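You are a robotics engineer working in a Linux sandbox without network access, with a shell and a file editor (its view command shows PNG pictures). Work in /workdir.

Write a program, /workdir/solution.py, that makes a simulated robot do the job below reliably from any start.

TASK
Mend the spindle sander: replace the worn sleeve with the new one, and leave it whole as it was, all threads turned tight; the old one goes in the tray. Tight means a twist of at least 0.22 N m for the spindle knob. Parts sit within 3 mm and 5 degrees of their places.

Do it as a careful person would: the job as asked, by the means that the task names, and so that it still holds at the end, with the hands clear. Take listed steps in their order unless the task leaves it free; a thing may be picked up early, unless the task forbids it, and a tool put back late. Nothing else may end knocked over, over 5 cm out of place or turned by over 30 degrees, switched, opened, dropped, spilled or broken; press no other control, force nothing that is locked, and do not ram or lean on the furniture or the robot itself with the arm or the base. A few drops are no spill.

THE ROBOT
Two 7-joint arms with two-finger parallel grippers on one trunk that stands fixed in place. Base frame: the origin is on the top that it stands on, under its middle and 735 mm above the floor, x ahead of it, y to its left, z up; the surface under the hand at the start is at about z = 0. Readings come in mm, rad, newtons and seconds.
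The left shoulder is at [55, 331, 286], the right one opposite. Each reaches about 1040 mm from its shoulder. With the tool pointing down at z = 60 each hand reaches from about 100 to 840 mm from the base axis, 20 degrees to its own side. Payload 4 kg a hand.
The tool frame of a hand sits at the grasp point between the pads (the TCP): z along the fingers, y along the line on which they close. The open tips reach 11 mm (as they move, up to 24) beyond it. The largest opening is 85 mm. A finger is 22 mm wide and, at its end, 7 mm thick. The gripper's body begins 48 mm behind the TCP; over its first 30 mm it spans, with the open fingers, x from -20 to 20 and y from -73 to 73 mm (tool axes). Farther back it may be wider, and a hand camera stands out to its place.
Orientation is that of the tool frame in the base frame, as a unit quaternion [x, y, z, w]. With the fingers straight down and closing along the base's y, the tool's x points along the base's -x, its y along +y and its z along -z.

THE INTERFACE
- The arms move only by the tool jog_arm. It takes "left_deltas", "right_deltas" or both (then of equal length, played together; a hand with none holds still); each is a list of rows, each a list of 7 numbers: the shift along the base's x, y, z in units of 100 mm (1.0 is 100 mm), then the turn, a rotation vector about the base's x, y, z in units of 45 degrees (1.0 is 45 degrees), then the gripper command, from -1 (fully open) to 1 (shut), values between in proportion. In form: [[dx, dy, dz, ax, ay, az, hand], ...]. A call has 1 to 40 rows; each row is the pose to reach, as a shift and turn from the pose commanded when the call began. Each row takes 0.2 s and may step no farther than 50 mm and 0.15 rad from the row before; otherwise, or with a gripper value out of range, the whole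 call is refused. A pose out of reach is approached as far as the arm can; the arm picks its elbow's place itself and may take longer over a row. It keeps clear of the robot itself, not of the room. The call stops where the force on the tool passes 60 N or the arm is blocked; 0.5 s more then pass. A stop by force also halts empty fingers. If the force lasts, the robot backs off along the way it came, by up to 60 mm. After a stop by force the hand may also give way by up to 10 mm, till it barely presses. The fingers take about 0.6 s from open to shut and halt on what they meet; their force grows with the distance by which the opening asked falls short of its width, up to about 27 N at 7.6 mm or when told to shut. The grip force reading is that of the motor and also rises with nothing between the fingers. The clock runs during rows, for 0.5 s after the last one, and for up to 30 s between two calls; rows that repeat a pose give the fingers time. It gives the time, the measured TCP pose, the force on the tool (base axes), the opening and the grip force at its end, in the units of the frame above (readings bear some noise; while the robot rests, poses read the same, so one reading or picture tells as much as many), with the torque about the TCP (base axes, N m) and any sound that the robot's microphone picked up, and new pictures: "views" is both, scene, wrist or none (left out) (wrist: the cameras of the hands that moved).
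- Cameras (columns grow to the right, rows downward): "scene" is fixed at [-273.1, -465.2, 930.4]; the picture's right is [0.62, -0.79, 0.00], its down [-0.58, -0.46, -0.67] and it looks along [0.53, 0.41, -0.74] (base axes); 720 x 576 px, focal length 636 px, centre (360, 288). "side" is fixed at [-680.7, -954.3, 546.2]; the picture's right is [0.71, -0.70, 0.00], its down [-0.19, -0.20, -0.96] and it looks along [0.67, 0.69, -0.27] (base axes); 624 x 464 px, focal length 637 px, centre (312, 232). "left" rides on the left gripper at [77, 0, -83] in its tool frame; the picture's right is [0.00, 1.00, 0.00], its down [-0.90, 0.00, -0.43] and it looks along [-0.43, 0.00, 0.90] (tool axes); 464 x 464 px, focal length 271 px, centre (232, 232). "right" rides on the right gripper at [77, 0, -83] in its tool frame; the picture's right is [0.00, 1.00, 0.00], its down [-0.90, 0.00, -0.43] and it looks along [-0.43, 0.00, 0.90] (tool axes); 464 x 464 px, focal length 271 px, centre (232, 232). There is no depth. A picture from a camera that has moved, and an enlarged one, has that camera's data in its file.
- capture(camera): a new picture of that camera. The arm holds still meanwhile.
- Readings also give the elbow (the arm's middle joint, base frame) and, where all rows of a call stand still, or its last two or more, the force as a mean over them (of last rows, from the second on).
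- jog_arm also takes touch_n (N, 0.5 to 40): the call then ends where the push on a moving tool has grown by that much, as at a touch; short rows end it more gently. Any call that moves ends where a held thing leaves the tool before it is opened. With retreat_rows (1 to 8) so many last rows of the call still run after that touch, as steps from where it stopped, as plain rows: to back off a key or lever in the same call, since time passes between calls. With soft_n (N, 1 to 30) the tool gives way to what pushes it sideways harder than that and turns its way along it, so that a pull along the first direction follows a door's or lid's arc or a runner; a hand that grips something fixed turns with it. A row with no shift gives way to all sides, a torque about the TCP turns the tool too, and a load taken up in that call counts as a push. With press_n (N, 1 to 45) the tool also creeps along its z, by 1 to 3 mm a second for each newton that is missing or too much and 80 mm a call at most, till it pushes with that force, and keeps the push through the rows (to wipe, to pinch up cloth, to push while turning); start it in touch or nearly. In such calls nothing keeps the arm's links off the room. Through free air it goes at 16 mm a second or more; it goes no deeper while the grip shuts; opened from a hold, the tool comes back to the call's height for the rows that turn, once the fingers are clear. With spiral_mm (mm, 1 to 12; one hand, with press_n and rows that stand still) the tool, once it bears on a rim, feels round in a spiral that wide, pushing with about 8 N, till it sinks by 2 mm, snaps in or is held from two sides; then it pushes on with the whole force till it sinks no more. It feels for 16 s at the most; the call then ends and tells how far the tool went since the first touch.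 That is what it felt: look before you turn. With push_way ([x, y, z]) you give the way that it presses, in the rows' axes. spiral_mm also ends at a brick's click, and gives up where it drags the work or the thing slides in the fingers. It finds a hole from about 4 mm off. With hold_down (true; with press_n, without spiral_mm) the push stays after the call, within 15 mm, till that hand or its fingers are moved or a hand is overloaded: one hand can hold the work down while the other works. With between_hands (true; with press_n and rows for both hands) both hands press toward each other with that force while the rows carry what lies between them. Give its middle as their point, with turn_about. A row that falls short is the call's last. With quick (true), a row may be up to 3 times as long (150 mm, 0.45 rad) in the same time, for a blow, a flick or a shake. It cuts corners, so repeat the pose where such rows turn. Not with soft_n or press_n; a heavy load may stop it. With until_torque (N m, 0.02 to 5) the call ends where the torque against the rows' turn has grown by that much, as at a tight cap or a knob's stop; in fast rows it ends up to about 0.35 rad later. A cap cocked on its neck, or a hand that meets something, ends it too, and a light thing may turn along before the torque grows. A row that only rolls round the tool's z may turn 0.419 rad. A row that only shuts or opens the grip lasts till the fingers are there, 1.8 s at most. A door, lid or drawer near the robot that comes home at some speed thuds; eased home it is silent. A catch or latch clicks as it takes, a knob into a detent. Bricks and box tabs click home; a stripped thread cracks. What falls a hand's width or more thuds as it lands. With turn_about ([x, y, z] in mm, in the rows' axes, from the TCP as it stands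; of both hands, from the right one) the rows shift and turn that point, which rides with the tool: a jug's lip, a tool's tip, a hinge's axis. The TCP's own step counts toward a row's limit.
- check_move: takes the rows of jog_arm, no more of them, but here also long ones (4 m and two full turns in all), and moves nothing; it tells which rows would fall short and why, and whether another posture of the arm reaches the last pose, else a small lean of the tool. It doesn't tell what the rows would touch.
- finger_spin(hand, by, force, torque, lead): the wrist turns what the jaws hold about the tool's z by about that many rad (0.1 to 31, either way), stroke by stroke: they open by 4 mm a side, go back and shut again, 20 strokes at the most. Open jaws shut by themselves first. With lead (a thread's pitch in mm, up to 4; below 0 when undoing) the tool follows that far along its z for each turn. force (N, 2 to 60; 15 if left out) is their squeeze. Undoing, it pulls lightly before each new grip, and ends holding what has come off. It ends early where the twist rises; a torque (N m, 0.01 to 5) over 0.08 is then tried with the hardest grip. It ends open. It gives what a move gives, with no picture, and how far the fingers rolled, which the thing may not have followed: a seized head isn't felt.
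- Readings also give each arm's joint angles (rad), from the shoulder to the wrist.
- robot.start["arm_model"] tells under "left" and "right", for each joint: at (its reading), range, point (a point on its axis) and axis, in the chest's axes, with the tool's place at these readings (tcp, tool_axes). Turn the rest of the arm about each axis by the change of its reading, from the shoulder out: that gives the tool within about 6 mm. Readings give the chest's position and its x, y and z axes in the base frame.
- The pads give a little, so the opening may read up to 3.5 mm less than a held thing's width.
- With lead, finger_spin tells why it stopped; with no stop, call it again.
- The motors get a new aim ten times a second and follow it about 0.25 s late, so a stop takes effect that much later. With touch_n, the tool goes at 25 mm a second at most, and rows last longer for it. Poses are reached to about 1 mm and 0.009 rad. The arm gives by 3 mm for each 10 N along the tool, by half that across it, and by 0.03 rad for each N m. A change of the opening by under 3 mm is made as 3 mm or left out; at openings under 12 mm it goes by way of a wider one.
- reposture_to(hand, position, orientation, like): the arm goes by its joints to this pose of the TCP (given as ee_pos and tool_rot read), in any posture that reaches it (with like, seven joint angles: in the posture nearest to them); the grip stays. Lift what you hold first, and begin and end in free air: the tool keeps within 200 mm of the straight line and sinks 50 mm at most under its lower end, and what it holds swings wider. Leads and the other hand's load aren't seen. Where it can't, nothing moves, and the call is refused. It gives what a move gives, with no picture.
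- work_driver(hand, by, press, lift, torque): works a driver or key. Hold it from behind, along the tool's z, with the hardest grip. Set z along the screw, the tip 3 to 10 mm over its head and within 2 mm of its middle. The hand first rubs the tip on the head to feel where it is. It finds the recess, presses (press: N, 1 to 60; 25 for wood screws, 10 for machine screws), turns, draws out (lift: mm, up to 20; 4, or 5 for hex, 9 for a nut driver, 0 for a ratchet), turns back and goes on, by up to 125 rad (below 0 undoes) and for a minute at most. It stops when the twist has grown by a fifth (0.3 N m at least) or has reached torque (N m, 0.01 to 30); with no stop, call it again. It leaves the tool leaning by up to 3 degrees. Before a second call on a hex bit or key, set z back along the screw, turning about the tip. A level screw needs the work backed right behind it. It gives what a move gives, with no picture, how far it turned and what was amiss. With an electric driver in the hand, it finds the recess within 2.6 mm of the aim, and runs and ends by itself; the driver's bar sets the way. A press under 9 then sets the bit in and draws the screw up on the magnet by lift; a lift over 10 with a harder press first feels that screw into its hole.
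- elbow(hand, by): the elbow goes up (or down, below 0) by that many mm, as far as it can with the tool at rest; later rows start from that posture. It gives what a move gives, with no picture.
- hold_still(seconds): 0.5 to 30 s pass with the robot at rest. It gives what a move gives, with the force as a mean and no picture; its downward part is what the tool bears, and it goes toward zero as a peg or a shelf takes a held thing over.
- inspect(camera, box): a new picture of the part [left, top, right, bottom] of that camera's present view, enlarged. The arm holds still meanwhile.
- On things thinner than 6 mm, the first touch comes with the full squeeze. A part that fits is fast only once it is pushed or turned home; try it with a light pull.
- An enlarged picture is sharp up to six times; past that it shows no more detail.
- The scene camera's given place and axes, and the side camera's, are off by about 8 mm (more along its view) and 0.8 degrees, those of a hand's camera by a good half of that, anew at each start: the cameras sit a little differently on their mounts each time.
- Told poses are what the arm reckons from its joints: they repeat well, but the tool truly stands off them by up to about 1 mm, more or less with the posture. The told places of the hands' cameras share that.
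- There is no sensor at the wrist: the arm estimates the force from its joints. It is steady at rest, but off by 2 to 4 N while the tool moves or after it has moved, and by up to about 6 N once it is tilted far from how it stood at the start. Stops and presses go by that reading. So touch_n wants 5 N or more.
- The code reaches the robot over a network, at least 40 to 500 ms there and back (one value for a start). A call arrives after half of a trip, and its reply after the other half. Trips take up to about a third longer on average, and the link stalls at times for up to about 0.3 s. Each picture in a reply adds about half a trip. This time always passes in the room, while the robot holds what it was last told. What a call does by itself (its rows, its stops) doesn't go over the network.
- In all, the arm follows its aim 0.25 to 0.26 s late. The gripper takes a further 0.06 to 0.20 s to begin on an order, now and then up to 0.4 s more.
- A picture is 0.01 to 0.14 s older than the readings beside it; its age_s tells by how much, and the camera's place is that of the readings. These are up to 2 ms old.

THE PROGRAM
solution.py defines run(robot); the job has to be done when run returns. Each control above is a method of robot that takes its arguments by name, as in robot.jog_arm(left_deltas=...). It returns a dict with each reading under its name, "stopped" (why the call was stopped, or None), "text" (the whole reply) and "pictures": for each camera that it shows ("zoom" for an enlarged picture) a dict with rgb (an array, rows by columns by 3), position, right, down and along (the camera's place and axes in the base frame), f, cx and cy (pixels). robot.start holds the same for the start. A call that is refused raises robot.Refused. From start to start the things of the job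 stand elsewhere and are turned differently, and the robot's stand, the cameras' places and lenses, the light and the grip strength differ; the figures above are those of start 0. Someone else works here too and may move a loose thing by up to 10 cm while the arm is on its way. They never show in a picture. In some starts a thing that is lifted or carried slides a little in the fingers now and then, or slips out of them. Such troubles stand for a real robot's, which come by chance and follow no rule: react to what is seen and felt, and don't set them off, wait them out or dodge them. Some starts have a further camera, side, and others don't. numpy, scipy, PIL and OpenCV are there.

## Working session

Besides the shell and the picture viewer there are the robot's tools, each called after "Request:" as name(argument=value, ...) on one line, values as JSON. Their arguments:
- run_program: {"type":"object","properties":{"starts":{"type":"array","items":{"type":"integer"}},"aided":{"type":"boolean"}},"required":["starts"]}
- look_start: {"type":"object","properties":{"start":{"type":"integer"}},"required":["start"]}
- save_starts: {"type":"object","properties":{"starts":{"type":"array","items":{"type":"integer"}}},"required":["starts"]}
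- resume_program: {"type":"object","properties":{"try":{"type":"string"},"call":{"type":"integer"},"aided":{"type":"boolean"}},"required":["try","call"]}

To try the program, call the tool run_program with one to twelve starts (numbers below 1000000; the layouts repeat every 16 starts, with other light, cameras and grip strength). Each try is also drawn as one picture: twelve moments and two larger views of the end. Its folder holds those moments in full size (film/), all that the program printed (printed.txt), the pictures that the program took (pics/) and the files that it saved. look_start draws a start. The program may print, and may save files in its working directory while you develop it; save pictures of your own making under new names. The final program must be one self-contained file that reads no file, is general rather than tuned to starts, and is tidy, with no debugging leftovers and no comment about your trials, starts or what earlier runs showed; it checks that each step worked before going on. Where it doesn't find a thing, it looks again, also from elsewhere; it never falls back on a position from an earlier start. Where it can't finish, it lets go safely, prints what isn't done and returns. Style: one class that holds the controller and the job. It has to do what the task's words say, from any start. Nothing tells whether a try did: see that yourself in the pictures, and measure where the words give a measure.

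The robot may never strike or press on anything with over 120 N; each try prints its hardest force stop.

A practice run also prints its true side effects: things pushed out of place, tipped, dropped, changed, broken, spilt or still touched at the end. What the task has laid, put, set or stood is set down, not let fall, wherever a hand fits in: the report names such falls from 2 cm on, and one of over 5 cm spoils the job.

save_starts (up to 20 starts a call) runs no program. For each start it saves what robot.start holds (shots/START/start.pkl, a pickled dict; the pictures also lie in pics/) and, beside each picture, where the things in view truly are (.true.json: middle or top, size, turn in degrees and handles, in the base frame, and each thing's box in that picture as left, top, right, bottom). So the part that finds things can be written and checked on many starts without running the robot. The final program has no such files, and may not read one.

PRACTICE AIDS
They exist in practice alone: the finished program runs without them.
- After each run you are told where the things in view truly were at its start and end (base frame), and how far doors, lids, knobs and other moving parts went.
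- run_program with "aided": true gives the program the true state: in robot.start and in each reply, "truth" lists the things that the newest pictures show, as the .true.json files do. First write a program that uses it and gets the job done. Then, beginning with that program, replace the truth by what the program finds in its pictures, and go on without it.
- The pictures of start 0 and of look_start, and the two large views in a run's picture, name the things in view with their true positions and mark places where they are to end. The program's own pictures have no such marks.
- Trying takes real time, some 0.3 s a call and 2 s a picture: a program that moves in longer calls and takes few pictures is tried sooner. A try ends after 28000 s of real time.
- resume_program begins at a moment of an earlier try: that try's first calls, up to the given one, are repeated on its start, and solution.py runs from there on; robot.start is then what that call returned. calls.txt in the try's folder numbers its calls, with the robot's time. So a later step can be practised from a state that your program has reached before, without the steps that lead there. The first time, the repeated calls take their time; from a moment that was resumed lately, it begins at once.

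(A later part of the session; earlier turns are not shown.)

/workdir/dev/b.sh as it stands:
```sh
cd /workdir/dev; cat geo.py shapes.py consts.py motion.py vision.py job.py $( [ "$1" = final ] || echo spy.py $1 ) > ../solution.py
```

```bash
cd /workdir; cat dev/vision.py; cat dev/spy.py
```

```text
    # ------------------------------------------------------------------ seeing

    def look(self):
        picture = self.robot.capture(camera="right")["pictures"]["right"]
        rgb = picture["rgb"].astype(np.float32) / 255
        red, green, blue = np.log(cv2.GaussianBlur(rgb, (0, 0), 1.0) + 0.016).transpose(2, 0, 1)
        return {"image": cv2.GaussianBlur(np.sqrt(rgb), (0, 0), 0.7), "colour": np.dstack([red - green, blue - green, green]),
                "f": picture["f"], "centre": np.array([picture["cx"], picture["cy"]]) - 0.5,
                "tool": self.tool(), "opening": self.reading["right_width"]}

    def prepared(self, name, view, skip=()):
        """The view, with how well each pixel has the thing's colour and with the solids that may hide it."""
        solids = hand_solids(view["opening"] - 1)[:7]
        if self.held not in (None, name):
            solids += placed(self.in_hand, THINGS[self.held]["solids"])
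        low, high = np.array(COLOURS[name], np.float32)
        likeness = 1 - (np.maximum(low - view["colour"], view["colour"] - high) / COLOUR_FRINGE).max(-1).clip(0, 1)
        return {**view, "likeness": likeness, "camera": view["tool"] @ self.mount,
                "screens": placed(view["tool"], solids) + self.obstacles(skip=[name, *skip])}

    @staticmethod
    def outline(thing, pose, view):
        """Those of the thing's edge samples that the view would show, and how many are turned its way."""
        rows, eye = thing["edges"], view["camera"][:3, 3]
        first, second = ((rows[:, 2:] * (local(pose, eye) - rows[:, :1])).sum(-1) > 0).T
        rows = rows[(first != second) | (first & ((rows[:, 2] * rows[:, 3]).sum(1) < 0.7))]
        rows = rows[~hidden(thing["solids"], rows[:, 0], local(pose, eye), -1.2)]
        points = mapped(pose, rows[:, 0])
        return rows[in_picture(view, project(view, view["camera"], points)) & ~hidden(view["screens"], points, eye)], len(rows)

    def slide(self, thing, pose, views, shifts, step):
        """The (score, pose) at the one of the shifts where the thing's outline lies best on edges of its colour."""
        scores, count = np.zeros(len(shifts)), 0.0
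        for view in views:
            rows, facing = self.outline(thing, pose, view)
            count += 0.75 * len(rows) + 0.25 * facing
            if len(rows):
                rows = carried(pose, rows)
                span = max(2.0, 0.7 * step * view["f"] / np.linalg.norm(pose[:3, 3] - view["camera"][:3, 3]))
                across = trace(view, view["camera"], rows)[2] * span
                pixels = project(view, view["camera"], rows[:, 0] + shifts[:, None])
                contrast = np.linalg.norm(sample(view["image"], pixels + across) - sample(view["image"], pixels - across), axis=-1)
                colour = sample(view["likeness"], pixels - 1.3 * across) - 0.5 * sample(view["likeness"], pixels + 1.3 * across)
                scores += (np.minimum(contrast / CLEAR_EDGE, 1) * (0.5 + 0.5 * colour.clip(0, 1))).sum(1)
        return scores.max() / count, shifted(pose, shifts[np.argmax(scores)])

    def align(self, thing, pose, views, spread, reaches, axes=np.eye(3)):
        """Fits the pose to the edges in the views. The spread tells how far it may be off: three shifts (mm) and
        three turns (degrees) in the given axes, and with six more the camera's mount as well.
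        Returns the pose, the mount and the share of the outline that lies on edges."""
        free, pivot = np.flatnonzero(spread), mapped(pose, thing["edges"][:, 0].mean(0))
        weight, state = 1 / np.array(spread, float)[free] ** 2, np.zeros(len(free))

        def arranged(values):
            change = np.zeros(12)
            change[free] = values
            return (shifted(turned(pose, axes @ np.radians(change[3:6]), pivot), axes @ change[:3]),
                    self.mount @ frame(change[6:9], axes=rotation(np.radians(change[9:]))))

        def misses(values):
            now, mount = arranged(values)
            return np.concatenate([((project(view, view["tool"] @ mount, mapped(now, points)) - found) * across).sum(1)
                                   for view, points, found, across in matches])

        for reach in reaches:
            (now, mount), matches, count = arranged(state), [], 0.0
            for view in views:
                view = {**view, "camera": view["tool"] @ mount}
                rows, facing = self.outline(thing, now, view)
                count += 0.85 * len(rows) + 0.15 * facing
                pixels, along, across = trace(view, view["camera"], carried(now, rows))
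                found, clear = nearest_edges(view, pixels, along, across, reach)
                matches.append((view, rows[clear, 0], found[clear], across[clear]))
            for _ in range(3):
                miss = misses(state)
                slopes = np.array([(misses(state + nudge) - miss) / 1e-3 for nudge in 1e-3 * np.eye(len(free))])
                trust = slopes / (1 + (4 * miss / reach) ** 2)
                state = state - np.linalg.solve(trust @ slopes.T + np.diag(weight), trust @ miss + weight * state)
        return (*arranged(state), np.count_nonzero(np.abs(misses(state)) < 0.9) / count)

    def best_fit(self, name, views, seeds, reach, spread, axes=np.eye(3)):
        """Slides the seed poses along the first two of the free axes and refines the best. Returns (score, pose)."""
        thing, fits, span = THINGS[name], [], np.linspace(-reach, reach, 13)
        shifts = lattice(span, span) @ axes.T[np.argsort(spread[:3])[1:]]
        tries = sorted((self.slide(thing, seed, views, shifts, reach / 6) for seed in seeds if views), key=lambda fit: -fit[0])
        for pose in [pose for _, pose in tries[:5]] + seeds[:bool(views)]:
            pose, _, share = self.align(thing, pose, views, spread, (3 + reach // 6, 4, 3, 2), axes)
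            fits.append((np.sqrt(share * self.slide(thing, pose, views, np.zeros((1, 3)), 0)[0]), pose))
        return max(fits, key=lambda fit: fit[0], default=(0.0, None))

    def patches(self, name, views, lift, count):
        """The points, lift over the bench, at which edges of the thing's colour crowd, the most crowded first."""
        xs, ys = np.arange(-120.0, 520, 6), np.arange(-560.0, 660, 6)
        points = lattice(xs, ys, [0])
        points[:, 2] = self.support(points) + lift
        total, seen = np.zeros(len(points)), np.zeros(len(points))
        for view in views:
            slope = sum(np.abs(cv2.Sobel(view["image"], -1, *order)).sum(-1) for order in ((1, 0), (0, 1))) / 8
            marks = cv2.GaussianBlur(view["likeness"] * np.minimum(slope / CLEAR_EDGE * 2, 1), (0, 0), 2)
            pixels = project(view, view["camera"], points)
            shown = in_picture(view, pixels)
            shown[shown] = ~hidden(view["screens"], points[shown], view["camera"][:3, 3], 2.0)
            total, seen = total + shown * sample(marks, pixels), seen + shown
        if "sander" in self.place:
            total *= distance(block(*BENCH, -500, 500), local(self.place["sander"], points)) < 0
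        size = THINGS[name]["size"] / 6
        crowd = cv2.GaussianBlur((total / (seen + 0.5)).reshape(len(xs), -1), (0, 0), size / 3)
        peaks = np.flatnonzero((crowd == cv2.dilate(crowd, np.ones((int(size / 2) | 3,) * 2))) & (crowd > 0.005))
        return points[peaks[np.argsort(-crowd.ravel()[peaks])][:count]]

    @staticmethod
    def rests(name, upright=False):
        """The ways the thing can lie with its middle over the origin, at every heading that looks different."""
        thing, poses = THINGS[name], []
        for spin, tip in RESTS.get(name, [(0, 0)])[:1 if upright else None]:
            lying = frame(axes=rotation((0, np.radians(tip), 0))) @ frame(yaw=spin)
            points = mapped(lying, thing["edges"][:, 0])
            lying = shifted(lying, -(points.min(0) + points.max(0) * (1, 1, 0)) / (2, 2, 1))
            period = thing["period"] if tip % 180 == 0 else 360 if thing["period"] else 180
            poses += [frame(yaw=yaw) @ lying for yaw in np.arange(0, period or 1, min(20, 1300 / thing["size"]))]
        return poses

    def find(self, name, views, upright=False):
        """Looks for the thing all over the views, and on its seat. Returns (score, pose)."""
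        views, thing, rests = [self.prepared(name, view) for view in views], THINGS[name], self.rests(name, upright)
        lift = thing["height"] / 2 if upright else min(thing["height"] / 2, 30)
        spots = self.patches(name, views, lift, int(np.clip(1100 / len(rests), 4, 30 - 20 * upright)))
        seeds = [shifted(rest, spot - UP * lift) for spot in spots for rest in rests]
        if "seat" in thing and not upright:
            seeds += [self.seat(name) @ frame(UP * height, yaw) for height in (0, thing["entry"] - thing["seat"][2])
                      for yaw in range(0, 72 if name == "knob" else 1, 18)]
        return self.best_fit(name, views, seeds, 8 + 0.3 * thing["size"], (9, 9, 0, 0, 0, 9 * bool(thing["period"] or not upright)))

    def view_from(self, options):
        """The view from the best of the (cost, tool pose) options that can be reached, as a list of one, or of none."""
        return [] if self.travel(options) is None else [self.look()]

    def viewpoints(self, point, clear, unlike=None):
        """The (cost, tool pose) of views of the point from more than clear over it; unlike is a pose to differ from."""
        solids, options = self.obstacles(), []
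        for yaw, height, back in lattice(range(0, 360, 30), (0, 50, 110, 180), (15, 70)):
            pose = frame(point + UP * (clear + height), yaw, DOWN) @ frame((-back, 0, 0))
            if unlike is None or pose[:3, 0] @ unlike[:3, 0] < 0.55:
                screened = hidden(solids, point + np.c_[circle(15, 6), np.full(6, 8)], (pose @ self.mount)[:3, 3], 2.0).mean()
                options.append(((height + back) / 5 + 150 * screened, pose))
        return options

    def lookouts(self, ring):
        """The views from those of the lookouts round the sander that can be reached, one by one."""
        for point, yaw in ring:
            yield from self.view_from([(up, self.place["sander"] @ frame(np.add(point, UP * up), yaw, DOWN)) for up in (0, 50)])

    def survey(self):
        """Finds the sander, measures how the camera sits on the hand, and finds the things around."""
        below = block(-1000, 1000, -1000, 1000, 0, THINGS["leaflet"]["height"])
        self.unseen = [below, block(self.tool("left")[0, 3] + 58, 1000, -1000, 1000, 0, 2000)]
        self.park_left()
        for point in FIRST_LOOKS:
            self.nudge(frame(point, 0, DOWN))
            views = [self.look()]
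            score, guard = self.find("guard", views, upright=True)
            if score > SEEN:
                break
        else:
            raise RuntimeError("the sander is nowhere to be seen")
        self.place_sander(guard @ np.linalg.inv(frame(THINGS["guard"]["seat"])))
        self.find_leaflet(views)
        self.unseen = [below] + placed(self.place["sander"] @ frame((-45, 0, 0)), THINGS["sander"]["solids"][-1:])
        self.park_left()
        for view in self.lookouts(RING):
            views.append(view)
            prepared = [self.prepared("guard", view, ["sander", *self.fitted]) for view in views]
            sander, self.mount, share = self.align(WHOLE, self.place["sander"], prepared, MOUNT_SPREAD, (14, 10, 6, 3, 2))
            self.place_sander(sander)
        if len(views) < 3 or share < SEEN:
            raise RuntimeError("the sander can't be made out")
        self.find_leaflet(views)
        self.unseen = []
        for name in ("tray", "new sleeve"):
            score, pose = self.find(name, views, upright=True)
            if score > SEEN:
                self.place[name] = pose
        for name in ("tray", "new sleeve"):
            self.locate(name)

    def place_sander(self, pose):
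        self.place["sander"] = pose
        self.place.update({name: self.seat(name) for name in self.fitted})

    def find_leaflet(self, views):
        seeds = [self.place["sander"] @ frame(spot) for spot in lattice(range(-60, 200, 80), range(-480, 481, 80), [0]) if abs(spot[1]) > 200]
        score, pose = self.best_fit("leaflet", [self.prepared("leaflet", view) for view in views], seeds, 44, (9, 9, 0, 0, 0, 3))
        if score > GLIMPSED:
            self.place["leaflet"] = pose

    def locate(self, name):
        """Where the thing is; if that isn't known, it is looked for: from here, where it was last, then all round."""
        def views():
            yield self.look()
            self.withdraw(max(OVERHEAD - self.aim[2, 3], 1))
            if name in self.last_seen:
                yield from self.view_from(self.viewpoints(self.last_seen[name] * (1, 1, 0), OVERHEAD))
            yield from self.lookouts(RING + WIDE_RING + RING)

        misleading = []
        for view in views() if name not in self.place else ():
            score, pose = self.find(name, [view], upright=name == "tray")
            if score > GLIMPSED and sum(np.linalg.norm((pose - other)[:3, 3]) < 25 for other in misleading) < 2:
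                if self.examine(name, pose):
                    break
                misleading.append(pose)
        if name not in self.place:
            raise RuntimeError(f"the {name} is nowhere to be seen")
        return self.place[name]

    def examine(self, name, pose):
        """Looks closely, from two sides, at what may be the thing, and notes how it lies if it is."""
        thing, views = THINGS[name], []
        for _ in range(2):
            points = mapped(pose, thing["edges"][:, 0])
            clear = points[:, 2].max() - points[:, 2].mean() + 70 + thing["size"] / 3
            views += self.view_from(self.viewpoints(points.mean(0), clear, views[0]["tool"] if views else None))
            score, pose = self.find(name, views, upright=name == "tray")
            if score < GLIMPSED:
                return False
        if name != "tray" and len(views) == 2:
            middle = mapped(pose, thing["edges"][:, 0].mean(0))
            seeds = [pose] + [shifted(turned(pose, (*tip, 0), middle), UP * size * thing["size"] / 2)
                              for size in (0.25, 0.5, 0.8) for tip in circle(size, 12)]
            leaning = self.best_fit(name, [self.prepared(name, view) for view in views], seeds, 15, (6, 6, 5, 9, 9, 9))
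            if leaning[0] > score + 0.06:
                score, pose = leaning
        if score < SEEN:
            return False
        if thing["period"] == 0 and tilt(pose) > 90:
            pose = pose @ frame(UP * thing["height"], axes=DOWN)
        if tilt(pose) < UPRIGHT:
            pose = frame(pose[:3, 3], heading(pose))
            if "seat" in thing and np.linalg.norm((pose - self.seat(name))[:2, 3]) < 5:
                pose[:2, 3] = self.seat(name)[:2, 3]
                self.fitted.add(name)
        self.place[name] = pose
        return True

    def confirm(self, name, least=SEEN):
        """Looks whether the thing is where it is thought to be, and corrects that. Tells how far off it was (mm);
        a thing that isn't there is endlessly far off, and its place is forgotten."""
        pose = self.place[name]
        spread = (6, 6, 0, 0, 0, 9 * bool(THINGS[name]["period"] or tilt(pose) > 1))
        seeds = [pose @ frame(yaw=yaw) for yaw in range(0, 72 if name == "knob" else 1, 18)]
        score, seen = self.best_fit(name, [self.prepared(name, self.look())], seeds, 9, spread)
        if score < least:
            self.last_seen[name] = self.place.pop(name)[:3, 3]
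            self.fitted.discard(name)
            return np.inf
        off = np.linalg.norm((seen - pose)[:3, 3])
        if name not in self.fitted or off > 3:
            self.place[name] = seen
        elif name == "knob":
            self.place[name] = frame(pose[:3, 3], heading(seen))
        return off

    def gauge(self):
        """Looks whether the held thing has slid in the fingers since the last look, and notes how it sits now."""
        name, tool, first = self.held, self.tool(), self.sighted is None
        views, pose = [self.prepared(name, self.look())], tool @ (self.in_hand if first else self.sighted)
        spread = (4, 0.5, 4, 0, 4, 9 * (name == "knob"))
        kept = self.best_fit(name, views, [pose], 0, spread, tool[:3, :3])
        seeds = [turned(pose, tool[:3, 1] * np.radians(pitch), mapped(tool, 8 * UP)) for pitch in range(-24, 25, 6)]
        slid = self.best_fit(name, views, seeds, 12, spread, tool[:3, :3])
        score, seen = slid if slid[0] > kept[0] + 0.08 else kept
        middle = UP * THINGS[name]["height"] / 2
        shift, ray = mapped(seen, middle) - mapped(pose, middle), mapped(pose, middle) - views[0]["camera"][:3, 3]
        across = np.linalg.norm(np.cross(shift, ray)) / np.linalg.norm(ray)
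        pitch = np.degrees(abs(turn_between(pose, seen) @ tool[:3, 1]))
        moved = max(across, pitch * min(THINGS[name]["size"], 100) / 130) > (2.5 if first else 1.0)
        if score > SEEN - 0.05 and (moved or first):
            self.sighted = np.linalg.inv(tool) @ seen
            if moved:
                self.in_hand = self.sighted @ np.linalg.inv(pose) @ tool @ self.in_hand


import pickle, traceback, sys, time
np.set_printoptions(precision=1, suppress=True, linewidth=200)
_log = open('log.txt', 'w')
def log(*a): print(*a, file=_log, flush=True)
NAMES = {'spindle guard': 'guard', 'spindle knob': 'knob', 'brass collar': 'collar', 'drum washer': 'washer', 'worn sleeve': 'worn sleeve',
         'new sleeve': 'new sleeve', 'tray': 'tray', 'leaflet': 'leaflet'}
class Spy:
    """Logs the robot's calls."""
    def __init__(s, robot):
        s.r = robot; s.start = robot.start; s.Refused = robot.Refused; s.truth = {}; s.n = 0; s.last = None; s.prev = s.start; s.cpu = time.process_time()
    def __getattr__(s, k):
        f = getattr(s.r, k)
        def g(**kw):
            t1 = time.process_time()
            try: r = f(**kw)
            except s.Refused as e: log('REFUSED', k, e); raise
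            s.n += 1; note = ''
            if k == 'reposture_to':
                h = kw['hand']; dq = np.abs(np.subtract(r[h + '_joint angles'], s.prev[h + '_joint angles'])).max(); dt = r['time'] - s.prev['time']
                note = f"dq={dq:.2f} dt={dt:.1f} cpu={t1 - s.cpu:.1f} off={np.abs(np.subtract(r[h + '_joint angles'], kw['like'])).max():.2f}"
            if 'right_ee_pos' in r: s.prev = r; s.cpu = time.process_time()
            if k == 'capture':
                s.truth = {NAMES[t['name']]: t for t in r.get('truth') or [] if t['name'] in NAMES}; s.last = r['pictures'].get('right')
            if 'right_ee_pos' in r:
                h = 'left' if 'left_deltas' in kw or kw.get('hand') == 'left' else 'right'
                R = Rotation.from_quat(r[h + '_tool_rot']).as_matrix()
                extra = [l.replace("the force on the tool changed by as much as was asked; the commanded pose now lies on the row's line, as far along as the tool got", "TOUCH")[:150]
                         for l in r['text'].split('\n') if not l.startswith(('left_', 'right_', 'time', 'chest', 'hardest', 'stops so', 'head pan')) and 'joints allow' not in l and k != 'elbow']
                log(f"  {s.n} {k[:3]}{len(kw.get(h+'_deltas', []))}{'L'*(h=='left')} t={r['time']:.0f} p={np.array(r[h+'_ee_pos'])} y={heading(R@DOWN):.0f} l={np.degrees(np.arccos(-R[2,2]*.9999999)):.0f} F={np.round(r[h+'_wrist_force']).astype(int)} w={r[h+'_width']} el={np.round(r[h+'_elbow']).astype(int)} q7={r[h+'_joint angles'][6]:.1f}", note, *extra)
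            return r
        return g
def middle(n, p): return mapped(p, (32 - PINS if n == 'guard' else 0, 0, THINGS[n]['height'] / 2))
class Logged(SanderMender):
    records = None
    def err(s, n, p):
        t = s.robot.truth.get(n)
        return '' if not t or p is None else f"err={middle(n, p) - t['centre']} tilt {tilt(p):.0f}/{t['tilt']}"
    def look(s):
        v = super().look(); c = s.robot.last; f = sys._getframe(1)
        s.records.append(dict(tag=f.f_code.co_name + ' ' + str(f.f_locals.get('name', '')), n=s.robot.n, tool=s.tool(), width=s.reading['right_width'], rgb=cv2.imencode('.png', c['rgb'])[1], f=c['f'], cx=c['cx'], cy=c['cy'],
                              held=s.held, in_hand=s.in_hand, span=s.span, place=dict(s.place), fitted=set(s.fitted), truth=s.robot.truth, mount=s.mount, q=s.reading['right_joint angles'],
                              left=(s.reading['left_joint angles'], s.reading['left_ee_pos'], s.reading['left_tool_rot'])))
        return v
    def best_fit(s, *a, **k):
        r = super().best_fit(*a, **k); s.score = r[0]; return r
    def find(s, name, *a, **k):
        sc, p = super().find(name, *a, **k); log(f' find {name} #{len(s.records)-1} {sc:.2f}', None if p is None else middle(name, p), None if p is None else round(tilt(p)), s.err(name, p)); return sc, p
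    def examine(s, name, p):
        r = super().examine(name, p); log(' EXAMINE', name, r, f'{s.score:.2f}', *([middle(name, s.place[name]), round(tilt(s.place[name])), name in s.fitted, s.err(name, s.place[name])] if r else [])); return r
    def confirm(s, name, *a):
        r = super().confirm(name, *a); log(f' {"confirm" if r < 4 else "MOVED"} {name} #{len(s.records)-1} {s.score:.2f} off={r:.1f}', s.err(name, s.place.get(name))); return r
    def gauge(s):
        b = s.in_hand; super().gauge(); n = s.held
        log(f' {"gauge" if b is s.in_hand else "SLID"} {n} #{len(s.records)-1} {s.score:.2f}', *([] if b is s.in_hand else [middle(n, s.in_hand) - middle(n, b), np.degrees(turn_between(b, s.in_hand))]), s.err(n, s.tool() @ s.in_hand))
    def place_sander(s, p):
        super().place_sander(p); log(' sander', p[:2, 3], f'{heading(p):.1f}', s.mount[:3, 3])
    def feel_axis(s):
        super().feel_axis(); log(' axis', s.place['sander'][:2, 3])
    def lower_onto(s, *a, **k):
        r = super().lower_onto(*a, **k); log(f' {"short" if abs(r) < 2.5 else "SHORT"} {s.held} {r:.1f}'); return r
    def travel(s, goals, *a, **k):
        r = super().travel(goals, *a, **k)
        if r is None: log(' NOGOAL of', len(goals))
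        return r
    def route(s, *a):
        t = time.process_time(); r = super().route(*a); t = time.process_time() - t
        if r is None or len(r) > 4 or t > 2: log(' ROUTE', r and len(r), f'{t:.1f}s')
        return r
def traced(name):
    f = getattr(Logged, name)
    def g(s, *a, **k):
        log(name.upper(), *[x for x in a if isinstance(x, str)])
        try: return f(s, *a, **k)
        except (InterruptedError, RuntimeError) as e: log('INTERRUPTED in', name, e); raise
    setattr(Logged, name, g)
for _n in ('take', 'set_aside', 'put_in_tray', 'fit', 'screw_on', 'unscrew', 'run_down', 'back_off', 'survey', 'stand_up', 'give_up'): traced(_n)
def run(robot):
    m = Logged(Spy(robot)); m.records = []
    try: m.run(); log('END')
    except Exception as e: log(traceback.format_exc()); log('CRASH', repr(e))
    pickle.dump(dict(records=m.records, start={k: v for k, v in robot.start.items() if k != 'truth'}), open('records.pkl', 'wb'))
```

```bash
cd /workdir; cat dev/mock.py dev/m3.py dev/ev.py dev/ed.py dev/m5.py; sh dev/b.sh; wc solution.py
```

```text
"""Kinematic stand-in for the robot, to try the planner offline."""
import sys,pickle,json,time,os,numpy as np
sys.path.insert(0,'/workdir'); os.makedirs('/tmp/mock',exist_ok=True); os.chdir('/tmp/mock')
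import solution as S
from solution import *
def truth_pose(n,t):
    c=np.array(t['centre'],float); p=frame((c[0],c[1],t['foot_top_z'][0]),t['yaw']+90*(n!='knob'))
    return p@frame((PINS-32,0,0)) if n=='guard' else p
class Mock:
    Refused=ValueError
    def __init__(s,n):
        s.start=pickle.load(open(f'/workdir/shots/{n}/start.pkl','rb')); s.T={}
        for k in [n]+list(range(n%16,40,16)):
          for cam in pickle.load(open(f'/workdir/shots/{k}/start.pkl','rb'))['pictures']:
            for t in json.load(open(f'/workdir/shots/{k}/pics/000_{cam}.true.json'))['things']:
                if t['name'] in NAMES: s.T.setdefault(NAMES[t['name']],t)
        s.r=dict(s.start); s.k=SanderMender(s); s.cmd={h:s.k.tool(h) for h in('left','right')}; s.t=0; s.turn=0; s.qs=[]
    def finger_spin(s,**k):
        s.r=dict(s.r); s.r['stopped']='the torque asked for'; return s.r
    def update(s,h,p,q,stop=None,text=''):
        r=s.r=dict(s.r); s.cmd[h]=p; P=s.k.kinematics([q],h)[1][0]
        r.update({h+'_ee_pos':np.round(p[:3,3],1).tolist(),h+'_tool_rot':Rotation.from_matrix(p[:3,:3]).as_quat(),h+'_joint angles':q,h+'_elbow':P[3],'stopped':stop,'text':text,'time':round(s.t,1)})
        if h=='right': s.qs.append(P[3])
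        return r
    def reposture_to(s,hand,position,orientation,like):
        p=frame(position,axes=Rotation.from_quat(orientation).as_matrix()); q=np.array(like); s.t+=0.7+np.abs(q-s.r[hand+'_joint angles']).max()/0.33
        if s.m.held: s.top=max(getattr(s,'top',0),(p@s.m.in_hand)[2,3])
        return s.update(hand,p,q)
    def jog_arm(s,**kw):
        h='left' if 'left_deltas' in kw else 'right'; rows=np.array(kw[h+'_deltas']); assert len(rows)<=40
        a=s.cmd[h]; path=[frame(a[:3,3]+r[:3]*100,axes=rotation(r[3:6]*np.pi/4)@a[:3,:3]) for r in rows]; stop=None; m=s.m
        for p,q in zip([a]+path,path):
            v=turn_between(p,q); roll=np.linalg.norm(np.cross(v,q[:3,2]))<0.005
            assert np.linalg.norm((q-p)[:3,3])<50 and np.linalg.norm(v)<(0.419 if roll else 0.15),(v,rows)
        if 'touch_n' in kw and m.held:
            f=sys._getframe()
            while f and (f.f_code.co_name!='lower_onto' or 'goal' not in f.f_locals): f=f.f_back
            z=f.f_locals['goal'][2,3] if f else 60
            for i,p in enumerate(path):
                if p[2,3]<=z: path=path[:i]+[shifted(p,UP*(z-p[2,3]))]; stop='touch'; break
        if 'until_torque' in kw and m.place['knob'][2,3]<135: path=path[:len(path)//2]; stop='torque'
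        q=np.array([s.r[h+'_joint angles']],float); p=a; text=''; lo,hi=np.transpose(s.start['arm_model'][h]['range'])
        for g in path:
            q2,slack=s.k.solve(g[None],q,h,np.ones(7))
            if slack[0]==-1 or (q2<lo).any() or (q2>hi).any() or np.abs(q2-q).max()>1: text='out of reach'; s.short=getattr(s,'short',0)+1; break
            q,p=q2,g
        s.t+=0.2*len(path)+0.8; r=s.update(h,p,q[0],stop,text)
        f=sys._getframe(); names=[]
        while f: names.append(f.f_code.co_name); f=f.f_back
        pos=p[:3,3].copy()
        if 'on_thread' in names and rows[0,2]>0 and (m.place['knob'][2,3]<142.5 or m.held): pos[2]-=5
        r[h+'_ee_pos']=np.round(pos,1).tolist()
        w=(1-rows[-1,6])*42.5
        r[h+'_width']=round(m.span if w<1 else w,1)
        return r
class Dry(Logged):
    def look(s): return dict(tool=s.tool())
    def confirm(s,n,*a): s.real[n]=s.place[n]; return 0
    def gauge(s): pass
    def locate(s,n):
        if n not in s.place: s.place[n]=s.real[n]
        return s.place[n]
    def survey(s):
        T=s.robot.r.T; s.real={}; s.unseen=[block(-1000,1000,-1000,1000,0,265),block(s.tool('left')[0,3]+58,1000,-1000,1000,0,2000)]; s.park_left(); s.nudge(frame(FIRST_LOOKS[0],0,DOWN))
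        s.g0=round(s.arm_gaps(s.kinematics([s.angles()])[1],s.obstacles()[6:])[0])
        k=T.get('knob') or T.get('washer') or T['worn sleeve']
        s.place_sander(frame((*k['centre'][:2],0),k['yaw']+90)); s.place['leaflet']=truth_pose('leaflet',T['leaflet'])
        s.unseen=[block(-1000,1000,-1000,1000,0,265)]+placed(s.place['sander']@frame((-45,0,0)),THINGS['sander']['solids'][-1:]); s.park_left(); s.nv=len(list(s.lookouts(RING))); s.unseen=[]
        for n in('tray','new sleeve'): s.place[n]=truth_pose(n,T[n])
def make(n):
    r=Mock(n); m=r.m=Dry(Spy(r)); S.log('=== start',n); return r,m
if __name__=='__main__':
    for n in map(int,sys.argv[1:]):
        t0=time.time(); r,m=make(n); parks={}; lg=m.let_go
        def let_go(t,lg=lg):
            if m.held not in m.fitted: parks[m.held[:2]]=np.r_[local(m.place['sander'],t[:3,3])[:2],heading(t)].round().astype(int).tolist()[:2+(m.held=='guard')]
            return lg(t)
        m.let_go=let_go
        try: m.run(); res='ok'
        except Exception as e: res=repr(e)[:80]; S.log(traceback.format_exc())
        el=local(m.place['sander'],np.array(r.qs)) if 'sander' in m.place else np.zeros((1,3))
        print(n,res,getattr(m,'nv',0),round(r.t),'s cpu',round(time.time()-t0),'elb u',el[:,0].min().round(),el[:,0].max().round(),'g0',m.g0,'short',getattr(r,'short',0),'top',round(getattr(r,'top',0)),'L',np.round(r.r['left_elbow']).astype(int),str(parks).replace("'",""),flush=True)
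"""fallen (f) or moved (m) things: m3.py mode seed nLayouts [names]"""
from mock import *
import copy,collections
mode=sys.argv[1]; rng=np.random.default_rng(int(sys.argv[2])); names=sys.argv[4:] or ['guard','knob','collar','washer','new sleeve','worn sleeve']
S._log=open(f'/tmp/mock/log_{mode}{sys.argv[2]}.txt','w')
stats=collections.defaultdict(list)
def snap(m,r): return copy.deepcopy((m.place,m.fitted,m.aim,m.opening,m.span,m.reading,r.r,r.cmd,m.real))
def back(m,r,s): m.place,m.fitted,m.aim,m.opening,m.span,m.reading,r.r,r.cmd,m.real=copy.deepcopy(s); m.held=None
for n in rng.choice(16,int(sys.argv[3]),replace=False):
    r,m=make(n); states=[]; co=m.carry_over; tk=m.take
    def carry(o,h):
        st=snap(m,r); p0=m.tool()@m.in_hand; t=co(o,h); states.append((m.held,st,p0[:3,3],t[:3,3])); return t
    def take(nm):
        if nm not in m.fitted: states.extend([(nm,snap(m,r),None,None)]*2)
        tk(nm)
    if mode=='f': m.carry_over=carry
    else: m.take=take
    m.run(); m.carry_over=co; m.take=tk
    for name,st,a,b in states:
        if name not in names or (mode=='f' and name=='washer'): continue
        back(m,r,st); old=m.place.pop(name,None)
        rests=[p for p in m.rests(name) if tilt(p)>10 and (name!='guard' or tilt(p)<170)]
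        for _ in range(500):
            if mode=='f':
                pt=a+(b-a)*rng.random()+rng.normal(0,45,3); pt[2]=0; pt[2]=m.support(pt[None])[0]; P=frame(pt,rng.uniform(0,360))@rests[rng.integers(len(rests))]
            else: P=shifted(old,rotation(UP*rng.uniform(0,7))[0]*rng.uniform(45,100)); pt=P[:3,3]
            pts=mapped(P,THINGS[name]['edges'][:,0])
            if gaps((pts+UP*9)[None],m.obstacles())[0]>(8 if mode=='m' else 1) and (m.support(pts[pts[:,2]<pt[2]+15])==pt[2]).mean()>0.95 and local(m.place['sander'],pt)[0]>-200: break
        m.real[name]=P; m.opening=60; m.withdraw(max(200-m.aim[2,3],1)); cnt=[0]; su=Logged.stand_up
        def stand(nm): cnt[0]+=1; su(m,nm)
        m.stand_up=stand; t0=time.time(); T0=r.t; S.log('#### case',n,name,local(m.place['sander'],pt),tilt(P)); case=(n,name,snap(m,r))
        def put(nm):
            if nm=='worn sleeve': m.put_in_tray(nm)
            else: assert tilt(m.in_hand)>150,'odd grasp'
        try: m.move(name,put); res='ok'
        except (RuntimeError,AssertionError) as e: res=str(e)[:40]
        del m.stand_up
        stats[name].append((res=='ok',cnt[0],time.time()-t0))
        if res!='ok' or cnt[0]>2:
            key=f'{mode}{sys.argv[2]}_{sum(map(len,stats.values()))}'; pickle.dump(case,open(f'/tmp/mock/{key}.pkl','wb'))
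            print(key,n,name,'tilt',round(tilt(P)),'at',local(m.place['sander'],pt).round(),'dir',round(np.degrees(np.arctan2(P[1,2],P[0,2]))),res,cnt,round(time.time()-t0),flush=True)
for k,a in stats.items(): a=np.array(a); print(k,int(a[:,0].sum()),'of',len(a),'rounds',np.bincount(a[a[:,0]>0,1].astype(int)),'cpu',a[:,2].mean().round())
"""Notable events of a run's logs."""
import sys,glob,re
for f in sorted(glob.glob(f'/workdir/runs/{sys.argv[1]}*/log.txt')):
    L=open(f).read().split('\n'); out=[]; n=''
    for l in L:
        m=re.match(r'  (\d+) ',l)
        if m:
            n=m[1]
            if 'stopped' in l and 'TOUCH' not in l and 'torque' not in l or 'out of reach' in l: out.append(f'{n}:'+l[l.index('q7')+7:][:70])
        elif re.match(r' ?(MOVED|SLID|SHORT|EXAMINE|INTERRUPTED|REFUSED|CRASH|STAND_UP|GIVE_UP)',l):
            l=re.sub(r'\s+',' ',l.strip()).replace('[ ','[').replace(' ]',']').replace('INTERRUPTED in ','!')
            out.append(f'{n}:'+(l if len(sys.argv)>2 else l.split(' err=')[0]))
    print(f.split('/')[-2],'|',' | '.join(out)[:int(sys.argv[2]) if len(sys.argv)>2 else 900])
class F:
    def __init__(s,n): s.n='/workdir/dev/'+n+'.py'; s.s=open(s.n).read()
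    def rep(s,a,b):
        assert s.s.count(a)==1,(s.s.count(a),a); s.s=s.s.replace(a,b); open(s.n,'w').write(s.s)
    def fn(s,name,text):
        """Replaces a method."""
        import re
        m=re.search(r'(    @staticmethod\n)?    def '+name+r'\(.*?(?=\n    def |\n    @static|\n    # ---|\n\ndef |\Z)',s.s,re.S); assert m,name
        s.s=s.s[:m.start()]+text.strip('\n')+'\n'*bool(text.strip())+s.s[m.end()+(not text.strip()):]; open(s.n,'w').write(s.s)
from mock import *
import glob
for n in sorted(int(f.split('/')[-1]) for f in glob.glob('/workdir/shots/*')):
    r,m=make(n); t0=time.time(); L=[]; sw=m.swing
    def swing(p,h='right'): L.append(len(p)); sw(p,h)
    m.swing=swing
    m.survey()
    if m.nv<6 or m.g0<25 or max(L)>2 or min(L)<2 or getattr(r,'short',0): print(n,m.nv,m.g0,L,round(r.t),getattr(r,'short',0),round(time.time()-t0))
 1341  9160 76542 solution.py
```

Request:
run_program(starts=[43,44,2003,46])

```text
start 43: the program ran to its end; ended at 652 s after 330 calls; force stops 0; side effects: none; picture: runs/035_start43/film.png
truly, at the start (base frame, mm): new sleeve middle [122.0, -93.0, 37.0], turned -167.0 degrees; drum washer middle [186.0, 132.0, 116.0], turned -97.0 degrees; brass collar middle [186.0, 132.0, 127.0], turned -97.0 degrees; spindle guard middle [218.0, 129.0, 101.0], turned -97.0 degrees; spindle knob middle [186.0, 132.0, 147.0], turned -97.0 degrees; worn sleeve middle [186.0, 132.0, 73.0], turned -97.0 degrees; worn tray top [268.0, 359.0, 6.0], turned -97.0 degrees; leaflet middle [292.0, -222.0, 133.0], turned -97.0 degrees; tray middle [268.0, 359.0, 18.0], turned -97.0 degrees
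truly, at the end (base frame, mm): new sleeve middle [186.0, 131.0, 73.0], turned 173.0 degrees; drum washer middle [186.0, 132.0, 116.0], turned -142.0 degrees; brass collar middle [186.0, 133.0, 127.0], turned -156.0 degrees; spindle guard middle [219.0, 129.0, 101.0], turned -96.0 degrees; spindle knob middle [186.0, 132.0, 147.0], turned 149.0 degrees; worn sleeve middle [268.0, 359.0, 43.0], turned -111.0 degrees; worn tray top [268.0, 359.0, 6.0], turned -97.0 degrees; tray middle [268.0, 359.0, 18.0], turned -97.0 degrees; leaflet middle [292.0, -222.0, 133.0], turned -97.0 degrees

start 44: the program ran to its end; ended at 564 s after 259 calls; force stops 0; side effects: none; picture: runs/035_start44/film.png
truly, at the start (base frame, mm): new sleeve middle [125.0, -105.0, 37.0], turned -73.0 degrees; drum washer middle [186.0, 132.0, 116.0], turned -97.0 degrees; brass collar middle [186.0, 132.0, 127.0], turned -97.0 degrees; spindle guard middle [218.0, 129.0, 101.0], turned -97.0 degrees; spindle knob middle [186.0, 132.0, 147.0], turned -97.0 degrees; worn sleeve middle [186.0, 132.0, 73.0], turned -97.0 degrees; worn tray top [268.0, 359.0, 6.0], turned -97.0 degrees; leaflet middle [280.0, -219.0, 133.0], turned -93.0 degrees; tray middle [268.0, 359.0, 18.0], turned -97.0 degrees
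truly, at the end (base frame, mm): rubber drum middle [187.0, 132.0, 74.0], turned -98.0 degrees; new sleeve middle [187.0, 132.0, 73.0], turned -79.0 degrees; drum washer middle [302.0, 41.0, 4.0], turned -51.0 degrees; brass collar middle [240.0, 202.0, 39.0], turned 173.0 degrees; spindle guard middle [358.0, 174.0, 69.0], turned 173.0 degrees; spindle knob middle [120.0, 80.0, 45.0], turned 74.0 degrees; worn sleeve middle [268.0, 359.0, 43.0], turned -112.0 degrees; worn tray top [268.0, 359.0, 6.0], turned -97.0 degrees
Stopped, because the washer is nowhere to be seen. Not done: put the washer on; put the collar on; put the knob on; put the guard on.

start 2003: the program ran to its end; ended at 687 s after 324 calls; force stops 0; side effects: none; picture: runs/035_start2003/film.png
truly, at the start (base frame, mm): new sleeve middle [103.0, -82.0, 37.0], turned -6.0 degrees; drum washer middle [186.0, 132.0, 116.0], turned -96.0 degrees; brass collar middle [186.0, 132.0, 127.0], turned -96.0 degrees; spindle guard middle [218.0, 129.0, 101.0], turned -96.0 degrees; spindle knob middle [186.0, 132.0, 147.0], turned -96.0 degrees; worn sleeve middle [186.0, 132.0, 73.0], turned -96.0 degrees; worn tray top [268.0, 360.0, 6.0], turned -96.0 degrees; leaflet middle [293.0, -222.0, 133.0], turned -96.0 degrees; tray middle [268.0, 360.0, 18.0], turned -96.0 degrees
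truly, at the end (base frame, mm): new sleeve middle [186.0, 132.0, 73.0], turned -27.0 degrees; drum washer middle [186.0, 132.0, 116.0], turned -156.0 degrees; brass collar middle [186.0, 132.0, 127.0], turned -156.0 degrees; spindle guard middle [218.0, 129.0, 101.0], turned -97.0 degrees; spindle knob middle [186.0, 132.0, 147.0], turned 153.0 degrees; worn sleeve middle [268.0, 360.0, 43.0], turned -97.0 degrees; worn tray top [268.0, 360.0, 6.0], turned -97.0 degrees; tray middle [268.0, 360.0, 18.0], turned -97.0 degrees; leaflet middle [293.0, -222.0, 133.0], turned -96.0 degrees

start 46: the program ran to its end; ended at 716 s after 323 calls; force stops 0; side effects: none; picture: runs/035_start46/film.png
truly, at the start (base frame, mm): new sleeve middle [41.0, -91.0, 37.0], turned -12.0 degrees; drum washer middle [186.0, 32.0, 116.0], turned -97.0 degrees; brass collar middle [186.0, 32.0, 127.0], turned -97.0 degrees; spindle guard middle [218.0, 29.0, 101.0], turned -97.0 degrees; spindle knob middle [186.0, 32.0, 147.0], turned -97.0 degrees; worn sleeve middle [186.0, 32.0, 73.0], turned -97.0 degrees; worn tray top [268.0, 259.0, 6.0], turned -97.0 degrees; tray middle [268.0, 259.0, 18.0], turned -97.0 degrees; leaflet middle [277.0, -323.0, 133.0], turned -93.0 degrees
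truly, at the end (base frame, mm): new sleeve middle [186.0, 32.0, 73.0], turned -152.0 degrees; drum washer middle [186.0, 33.0, 116.0], turned -112.0 degrees; brass collar middle [186.0, 33.0, 127.0], turned -112.0 degrees; spindle guard middle [218.0, 29.0, 101.0], turned -96.0 degrees; spindle knob middle [186.0, 32.0, 147.0], turned 49.0 degrees; worn sleeve middle [267.0, 259.0, 43.0], turned -36.0 degrees; worn tray top [268.0, 259.0, 6.0], turned -97.0 degrees; tray middle [268.0, 259.0, 18.0], turned -97.0 degrees; leaflet middle [277.0, -323.0, 133.0], turned -93.0 degrees
```

```bash
cd /workdir; python dev/ev.py 035 1500; grep -h -E "rep0|ROUTE|NOGOAL" runs/035*/log.txt | awk '{for(i=1;i<=NF;i++) if($i ~ /^(dq|dt|cpu|off)=/) printf "%s ", $i; print ""}' | awk -F'[= ]' '$4>0.9+$2/0.28 || $8>0.06 || $6>4' | head -30
```

```text
035_start2003 | 38:SLID guard #11 0.90 [-0.5 -0. 6.2] [0. -1.1 -0.] | 194:SHORT new sleeve 57.3 | 317:SLID guard #66 0.91 [-0.1 0. 3.] [-0. -0.4 0.]
035_start43 | 37:SLID guard #11 0.84 [0.3 -0.1 3.] [-0. -0.1 -0.] | 191:SLID new sleeve #42 0.64 [1.4 0.1 -0.3] [-0. -1.2 -0.]
035_start44 | 168:SLID worn sleeve #36 0.61 [0.9 0.1 -0.6] [0. -2.8 -0.] | 193:SHORT new sleeve 64.0 | 211:dq=0.20 dt=2.7 cpu=0.8 off=0.08 stopped (right hand): the held thing l | 211:!fit the washer left the fingers | 215:EXAMINE washer False 0.21 | 220:EXAMINE washer False 0.25 | 255:!take the washer is nowhere to be seen | 255:GIVE_UP
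035_start46 | 189:SHORT new sleeve 72.9
dq=0.26 dt=2.0 cpu=0.0 off=0.28 
dq=0.42 dt=4.6 cpu=2.3 off=0.02 
dq=0.42 dt=2.1 cpu=0.0 off=0.09 
dq=0.07 dt=1.3 cpu=0.0 off=0.09 
dq=1.05 dt=4.1 cpu=0.1 off=0.07 
dq=1.36 dt=6.3 cpu=1.2 off=0.00 
dq=0.32 dt=3.4 cpu=1.6 off=0.04 
dq=0.63 dt=4.7 cpu=1.9 off=0.00 
dq=0.27 dt=2.0 cpu=0.3 off=0.03 
dq=0.84 dt=5.0 cpu=1.6 off=0.01 
dq=0.45 dt=3.7 cpu=1.5 off=0.01 
dq=0.50 dt=3.7 cpu=1.2 off=0.01 
dq=0.47 dt=3.1 cpu=0.6 off=0.04 
dq=0.38 dt=2.4 cpu=0.4 off=0.06 
dq=0.39 dt=1.8 cpu=0.0 off=0.07 
dq=0.47 dt=2.9 cpu=0.5 off=0.04 
dq=0.30 dt=2.1 cpu=0.2 off=0.02 
dq=0.21 dt=1.7 cpu=0.2 off=0.06 
dq=0.30 dt=2.2 cpu=0.3 off=0.02 
dq=1.91 dt=6.3 cpu=0.0 off=0.07 
dq=0.10 dt=1.9 cpu=0.6 off=0.00 
dq=0.16 dt=1.9 cpu=0.0 off=0.28 
dq=0.54 dt=2.5 cpu=0.0 off=0.16 
dq=0.43 dt=4.6 cpu=2.5 off=0.02 
dq=1.33 dt=5.9 cpu=1.2 off=0.02 
dq=0.33 dt=3.5 cpu=1.7 off=0.04 
dq=0.64 dt=4.0 cpu=1.3 off=0.01 
dq=0.27 dt=2.0 cpu=0.3 off=0.02 
dq=0.37 dt=3.2 cpu=1.5 off=0.02 
dq=0.30 dt=2.3 cpu=0.7 off=0.02 
```

View /workdir/runs/035_start44/film.png

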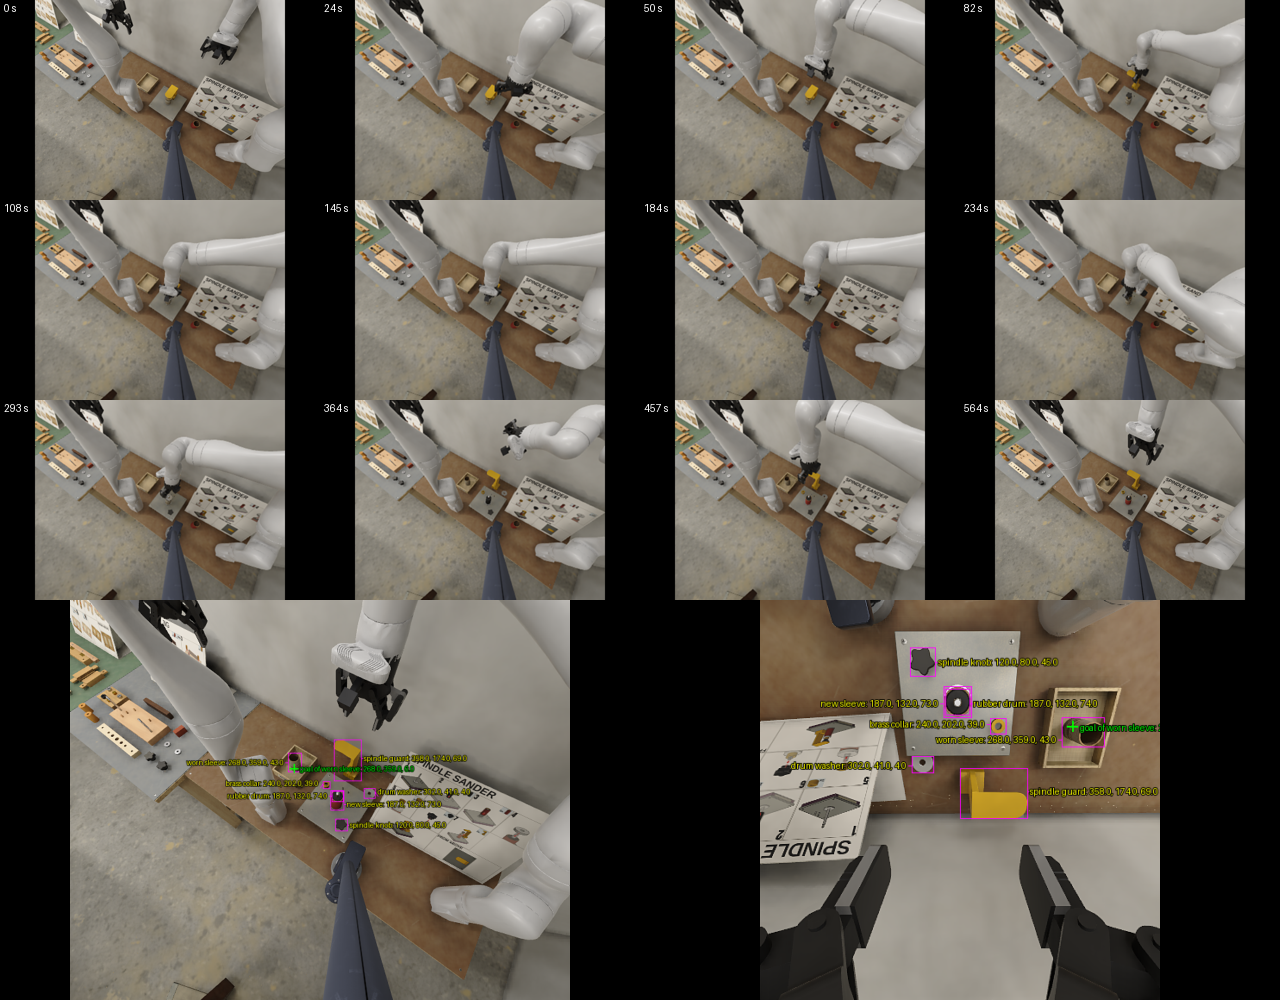

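```bash
cd /workdir; grep -n -A75 "^  204 " runs/035_start44/log.txt | cut -c1-190 | grep -v "rep0" | head -70; cat dev/rp.py dev/rec.py
```

```text
244:  204 jog2 t=410 p=[328.2  56.2  59. ] y=-52 l=0 F=[1 0 1] w=65.5 el=[ 218 -114  610] q7=1.3 
245-  205 jog8 t=413 p=[328.6  54.8  22.2] y=-51 l=0 F=[0 1 0] w=65.2 el=[229 -93 590] q7=1.3 
246- confirm washer #46 0.75 off=0.3 
247-  207 jog2 t=415 p=[328.7  54.9  22.6] y=-51 l=0 F=[0 1 0] w=46.1 el=[229 -94 590] q7=1.3 
248- gauge washer #47 0.80 
249-  209 jog3 t=417 p=[328.2  55.2  48. ] y=-51 l=0 F=[ 1  1 -1] w=46.1 el=[ 221 -107  604] q7=1.3 
250-FIT washer
251- gauge washer #48 0.89 
253-INTERRUPTED in fit the washer left the fingers
254-BACK_OFF
255-  212 jog2 t=421 p=[339.9  68.8 114. ] y=-51 l=0 F=[0 1 0] w=65.2 el=[ 207 -132  627] q7=1.3 
256-  213 jog4 t=423 p=[339.1  68.3 159.3] y=-51 l=0 F=[ 1 -1  0] w=65.2 el=[ 195 -151  642] q7=1.3 
257-TAKE washer
258- find washer #49 0.72 [301.6  40.5   4.2] 0 
260- find washer #50 0.21 [301.2  41.1  36.1] 0 
261- EXAMINE washer False 0.21
262-  217 jog13 t=437 p=[241.   75.3 240.2] y=150 l=0 F=[1 1 0] w=65.2 el=[ 127 -189  677] q7=-1.7 
264- find washer #51 0.69 [300.8  40.1   4.2] 0 
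266- find washer #52 0.25 [134.7  76.2  36.1] 0 
267- EXAMINE washer False 0.25
270- find washer #53 0.62 [302.8  40.5   4.2] 0 
272- find washer #54 0.73 [301.6  41.1   4.2] 0 
274- find washer #55 0.78 [302.1  40.6   4.2] 0 
276- find washer #56 0.76 [302.4  40.8   4.2] 0 
279- find washer #57 0.60 [301.9  40.3   4.2] 0 
282- find washer #58 0.74 [302.1  40.2   4.2] 0 
283- NOGOAL of 2
284- NOGOAL of 2
286- find washer #59 0.75 [302.   40.1   4.2] 0 
289- find washer #60 0.75 [302.4  40.5   4.2] 0 
290- NOGOAL of 2
293- find washer #61 0.67 [302.3  40.9   4.2] 0 
295- find washer #62 0.77 [301.7  41.2   4.2] 0 
297- find washer #63 0.78 [302.   40.3   4.2] 0 
299- find washer #64 0.78 [302.7  40.7   4.2] 0 
302- find washer #65 0.62 [302.7  39.2   4.2] 0 
305- find washer #66 0.73 [303.   40.3   4.2] 0 
306-INTERRUPTED in take the washer is nowhere to be seen
307-GIVE_UP
308-BACK_OFF
309-  257 jog2 t=560 p=[245.5 125.3 300.2] y=-7 l=0 F=[1 0 0] w=65.2 el=[ 137 -165  665] q7=1.8 
310-  258 jog4 t=562 p=[245.8 125.1 345.4] y=-7 l=0 F=[2 0 0] w=65.2 el=[ 136 -170  668] q7=1.8 
311-  259 jog7 t=564 p=[245.6 124.8 425.1] y=-7 l=0 F=[ 0 -1  0] w=65.2 el=[ 136 -162  664] q7=1.8 
312-END
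"""Replay of recorded pictures through the perception code."""
import sys,pickle,time,rec,collections
exec(''.join(open(f'/workdir/dev/{n}.py').read() for n in('geo','shapes','consts','motion','vision','job')))
np.set_printoptions(precision=2,suppress=True,linewidth=200)
def middle(n,p): return mapped(p,(32-PINS if n=='guard' else 0,0,THINGS[n]['height']/2))
class Rob:
    def __init__(s,start): s.start=start
    def capture(s,camera): return dict(pictures=dict(right=dict(rgb=rec.rgb(s.r),f=s.r['f'],cx=s.r['cx'],cy=s.r['cy'])))
def load(run):
    d=pickle.load(open(f'/workdir/runs/{run}/records.pkl','rb')); return SanderMender(Rob(d['start'])),d['records']
def at(m,r):
    m.robot.r=r; d=m.reading=dict(m.reading); d['right_ee_pos']=r['tool'][:3,3]; d['right_tool_rot']=Rotation.from_matrix(r['tool'][:3,:3]).as_quat(); d['right_width']=r['width']
    d['left_joint angles'],d['left_ee_pos'],d['left_tool_rot']=r['left']; d['right_joint angles']=r['q']; m.aim={h:m.tool(h) for h in m.aim}
    m.place=dict(r['place']); m.held=r['held']; m.in_hand=r['in_hand']; m.fitted=set(r['fitted']); m.mount=r['mount']; m.span=r['span']
    v=m.look(); v['rgb']=rec.rgb(r); return v
def draw(m,name,pose,v,sc=1,thing=None,im=None,col=(0,255,0)):
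    v=m.prepared(name,v); rows=m.outline(thing or THINGS[name],pose,v)[0]
    if im is None: im=cv2.resize(v['rgb'],None,fx=sc,fy=sc,interpolation=cv2.INTER_CUBIC)
    for p in project(v,v['camera'],mapped(pose,rows[:,0])): cv2.circle(im,tuple(int(q) for q in np.round(((p+0.5)*sc-0.5)*8)),6,col,-1,cv2.LINE_AA,3)
    return im
import pickle,sys,cv2,numpy as np
def load(run):
    d=pickle.load(open(f'/workdir/runs/{run}/records.pkl','rb')); return d['records'] if isinstance(d,dict) else d
def rgb(r): return cv2.imdecode(r['rgb'],1)
def sheet(ims,cols,out='/workdir/pics/a.png',size=None):
    if size: ims=[cv2.resize(i,(size,size),interpolation=cv2.INTER_AREA) for i in ims]
    ims=list(ims)+[np.zeros_like(ims[0])]*(-len(ims)%cols)
    cv2.imwrite(out,np.vstack([np.hstack(ims[i:i+cols]) for i in range(0,len(ims),cols)])[:,:,::-1])
def label(im,t):
    im=im.copy(); cv2.putText(im,t,(4,18),0,0.6,(0,0,0),3); cv2.putText(im,t,(4,18),0,0.6,(0,255,255),1); return im
if __name__=='__main__':
    R=load(sys.argv[1]); a,b=int(sys.argv[2]),int(sys.argv[3]); print(len(R))
    sheet([label(rgb(r),f"{i} {r['tag']}") for i,r in list(enumerate(R))[a:b]],int(sys.argv[4]),size=int(sys.argv[5]))
```

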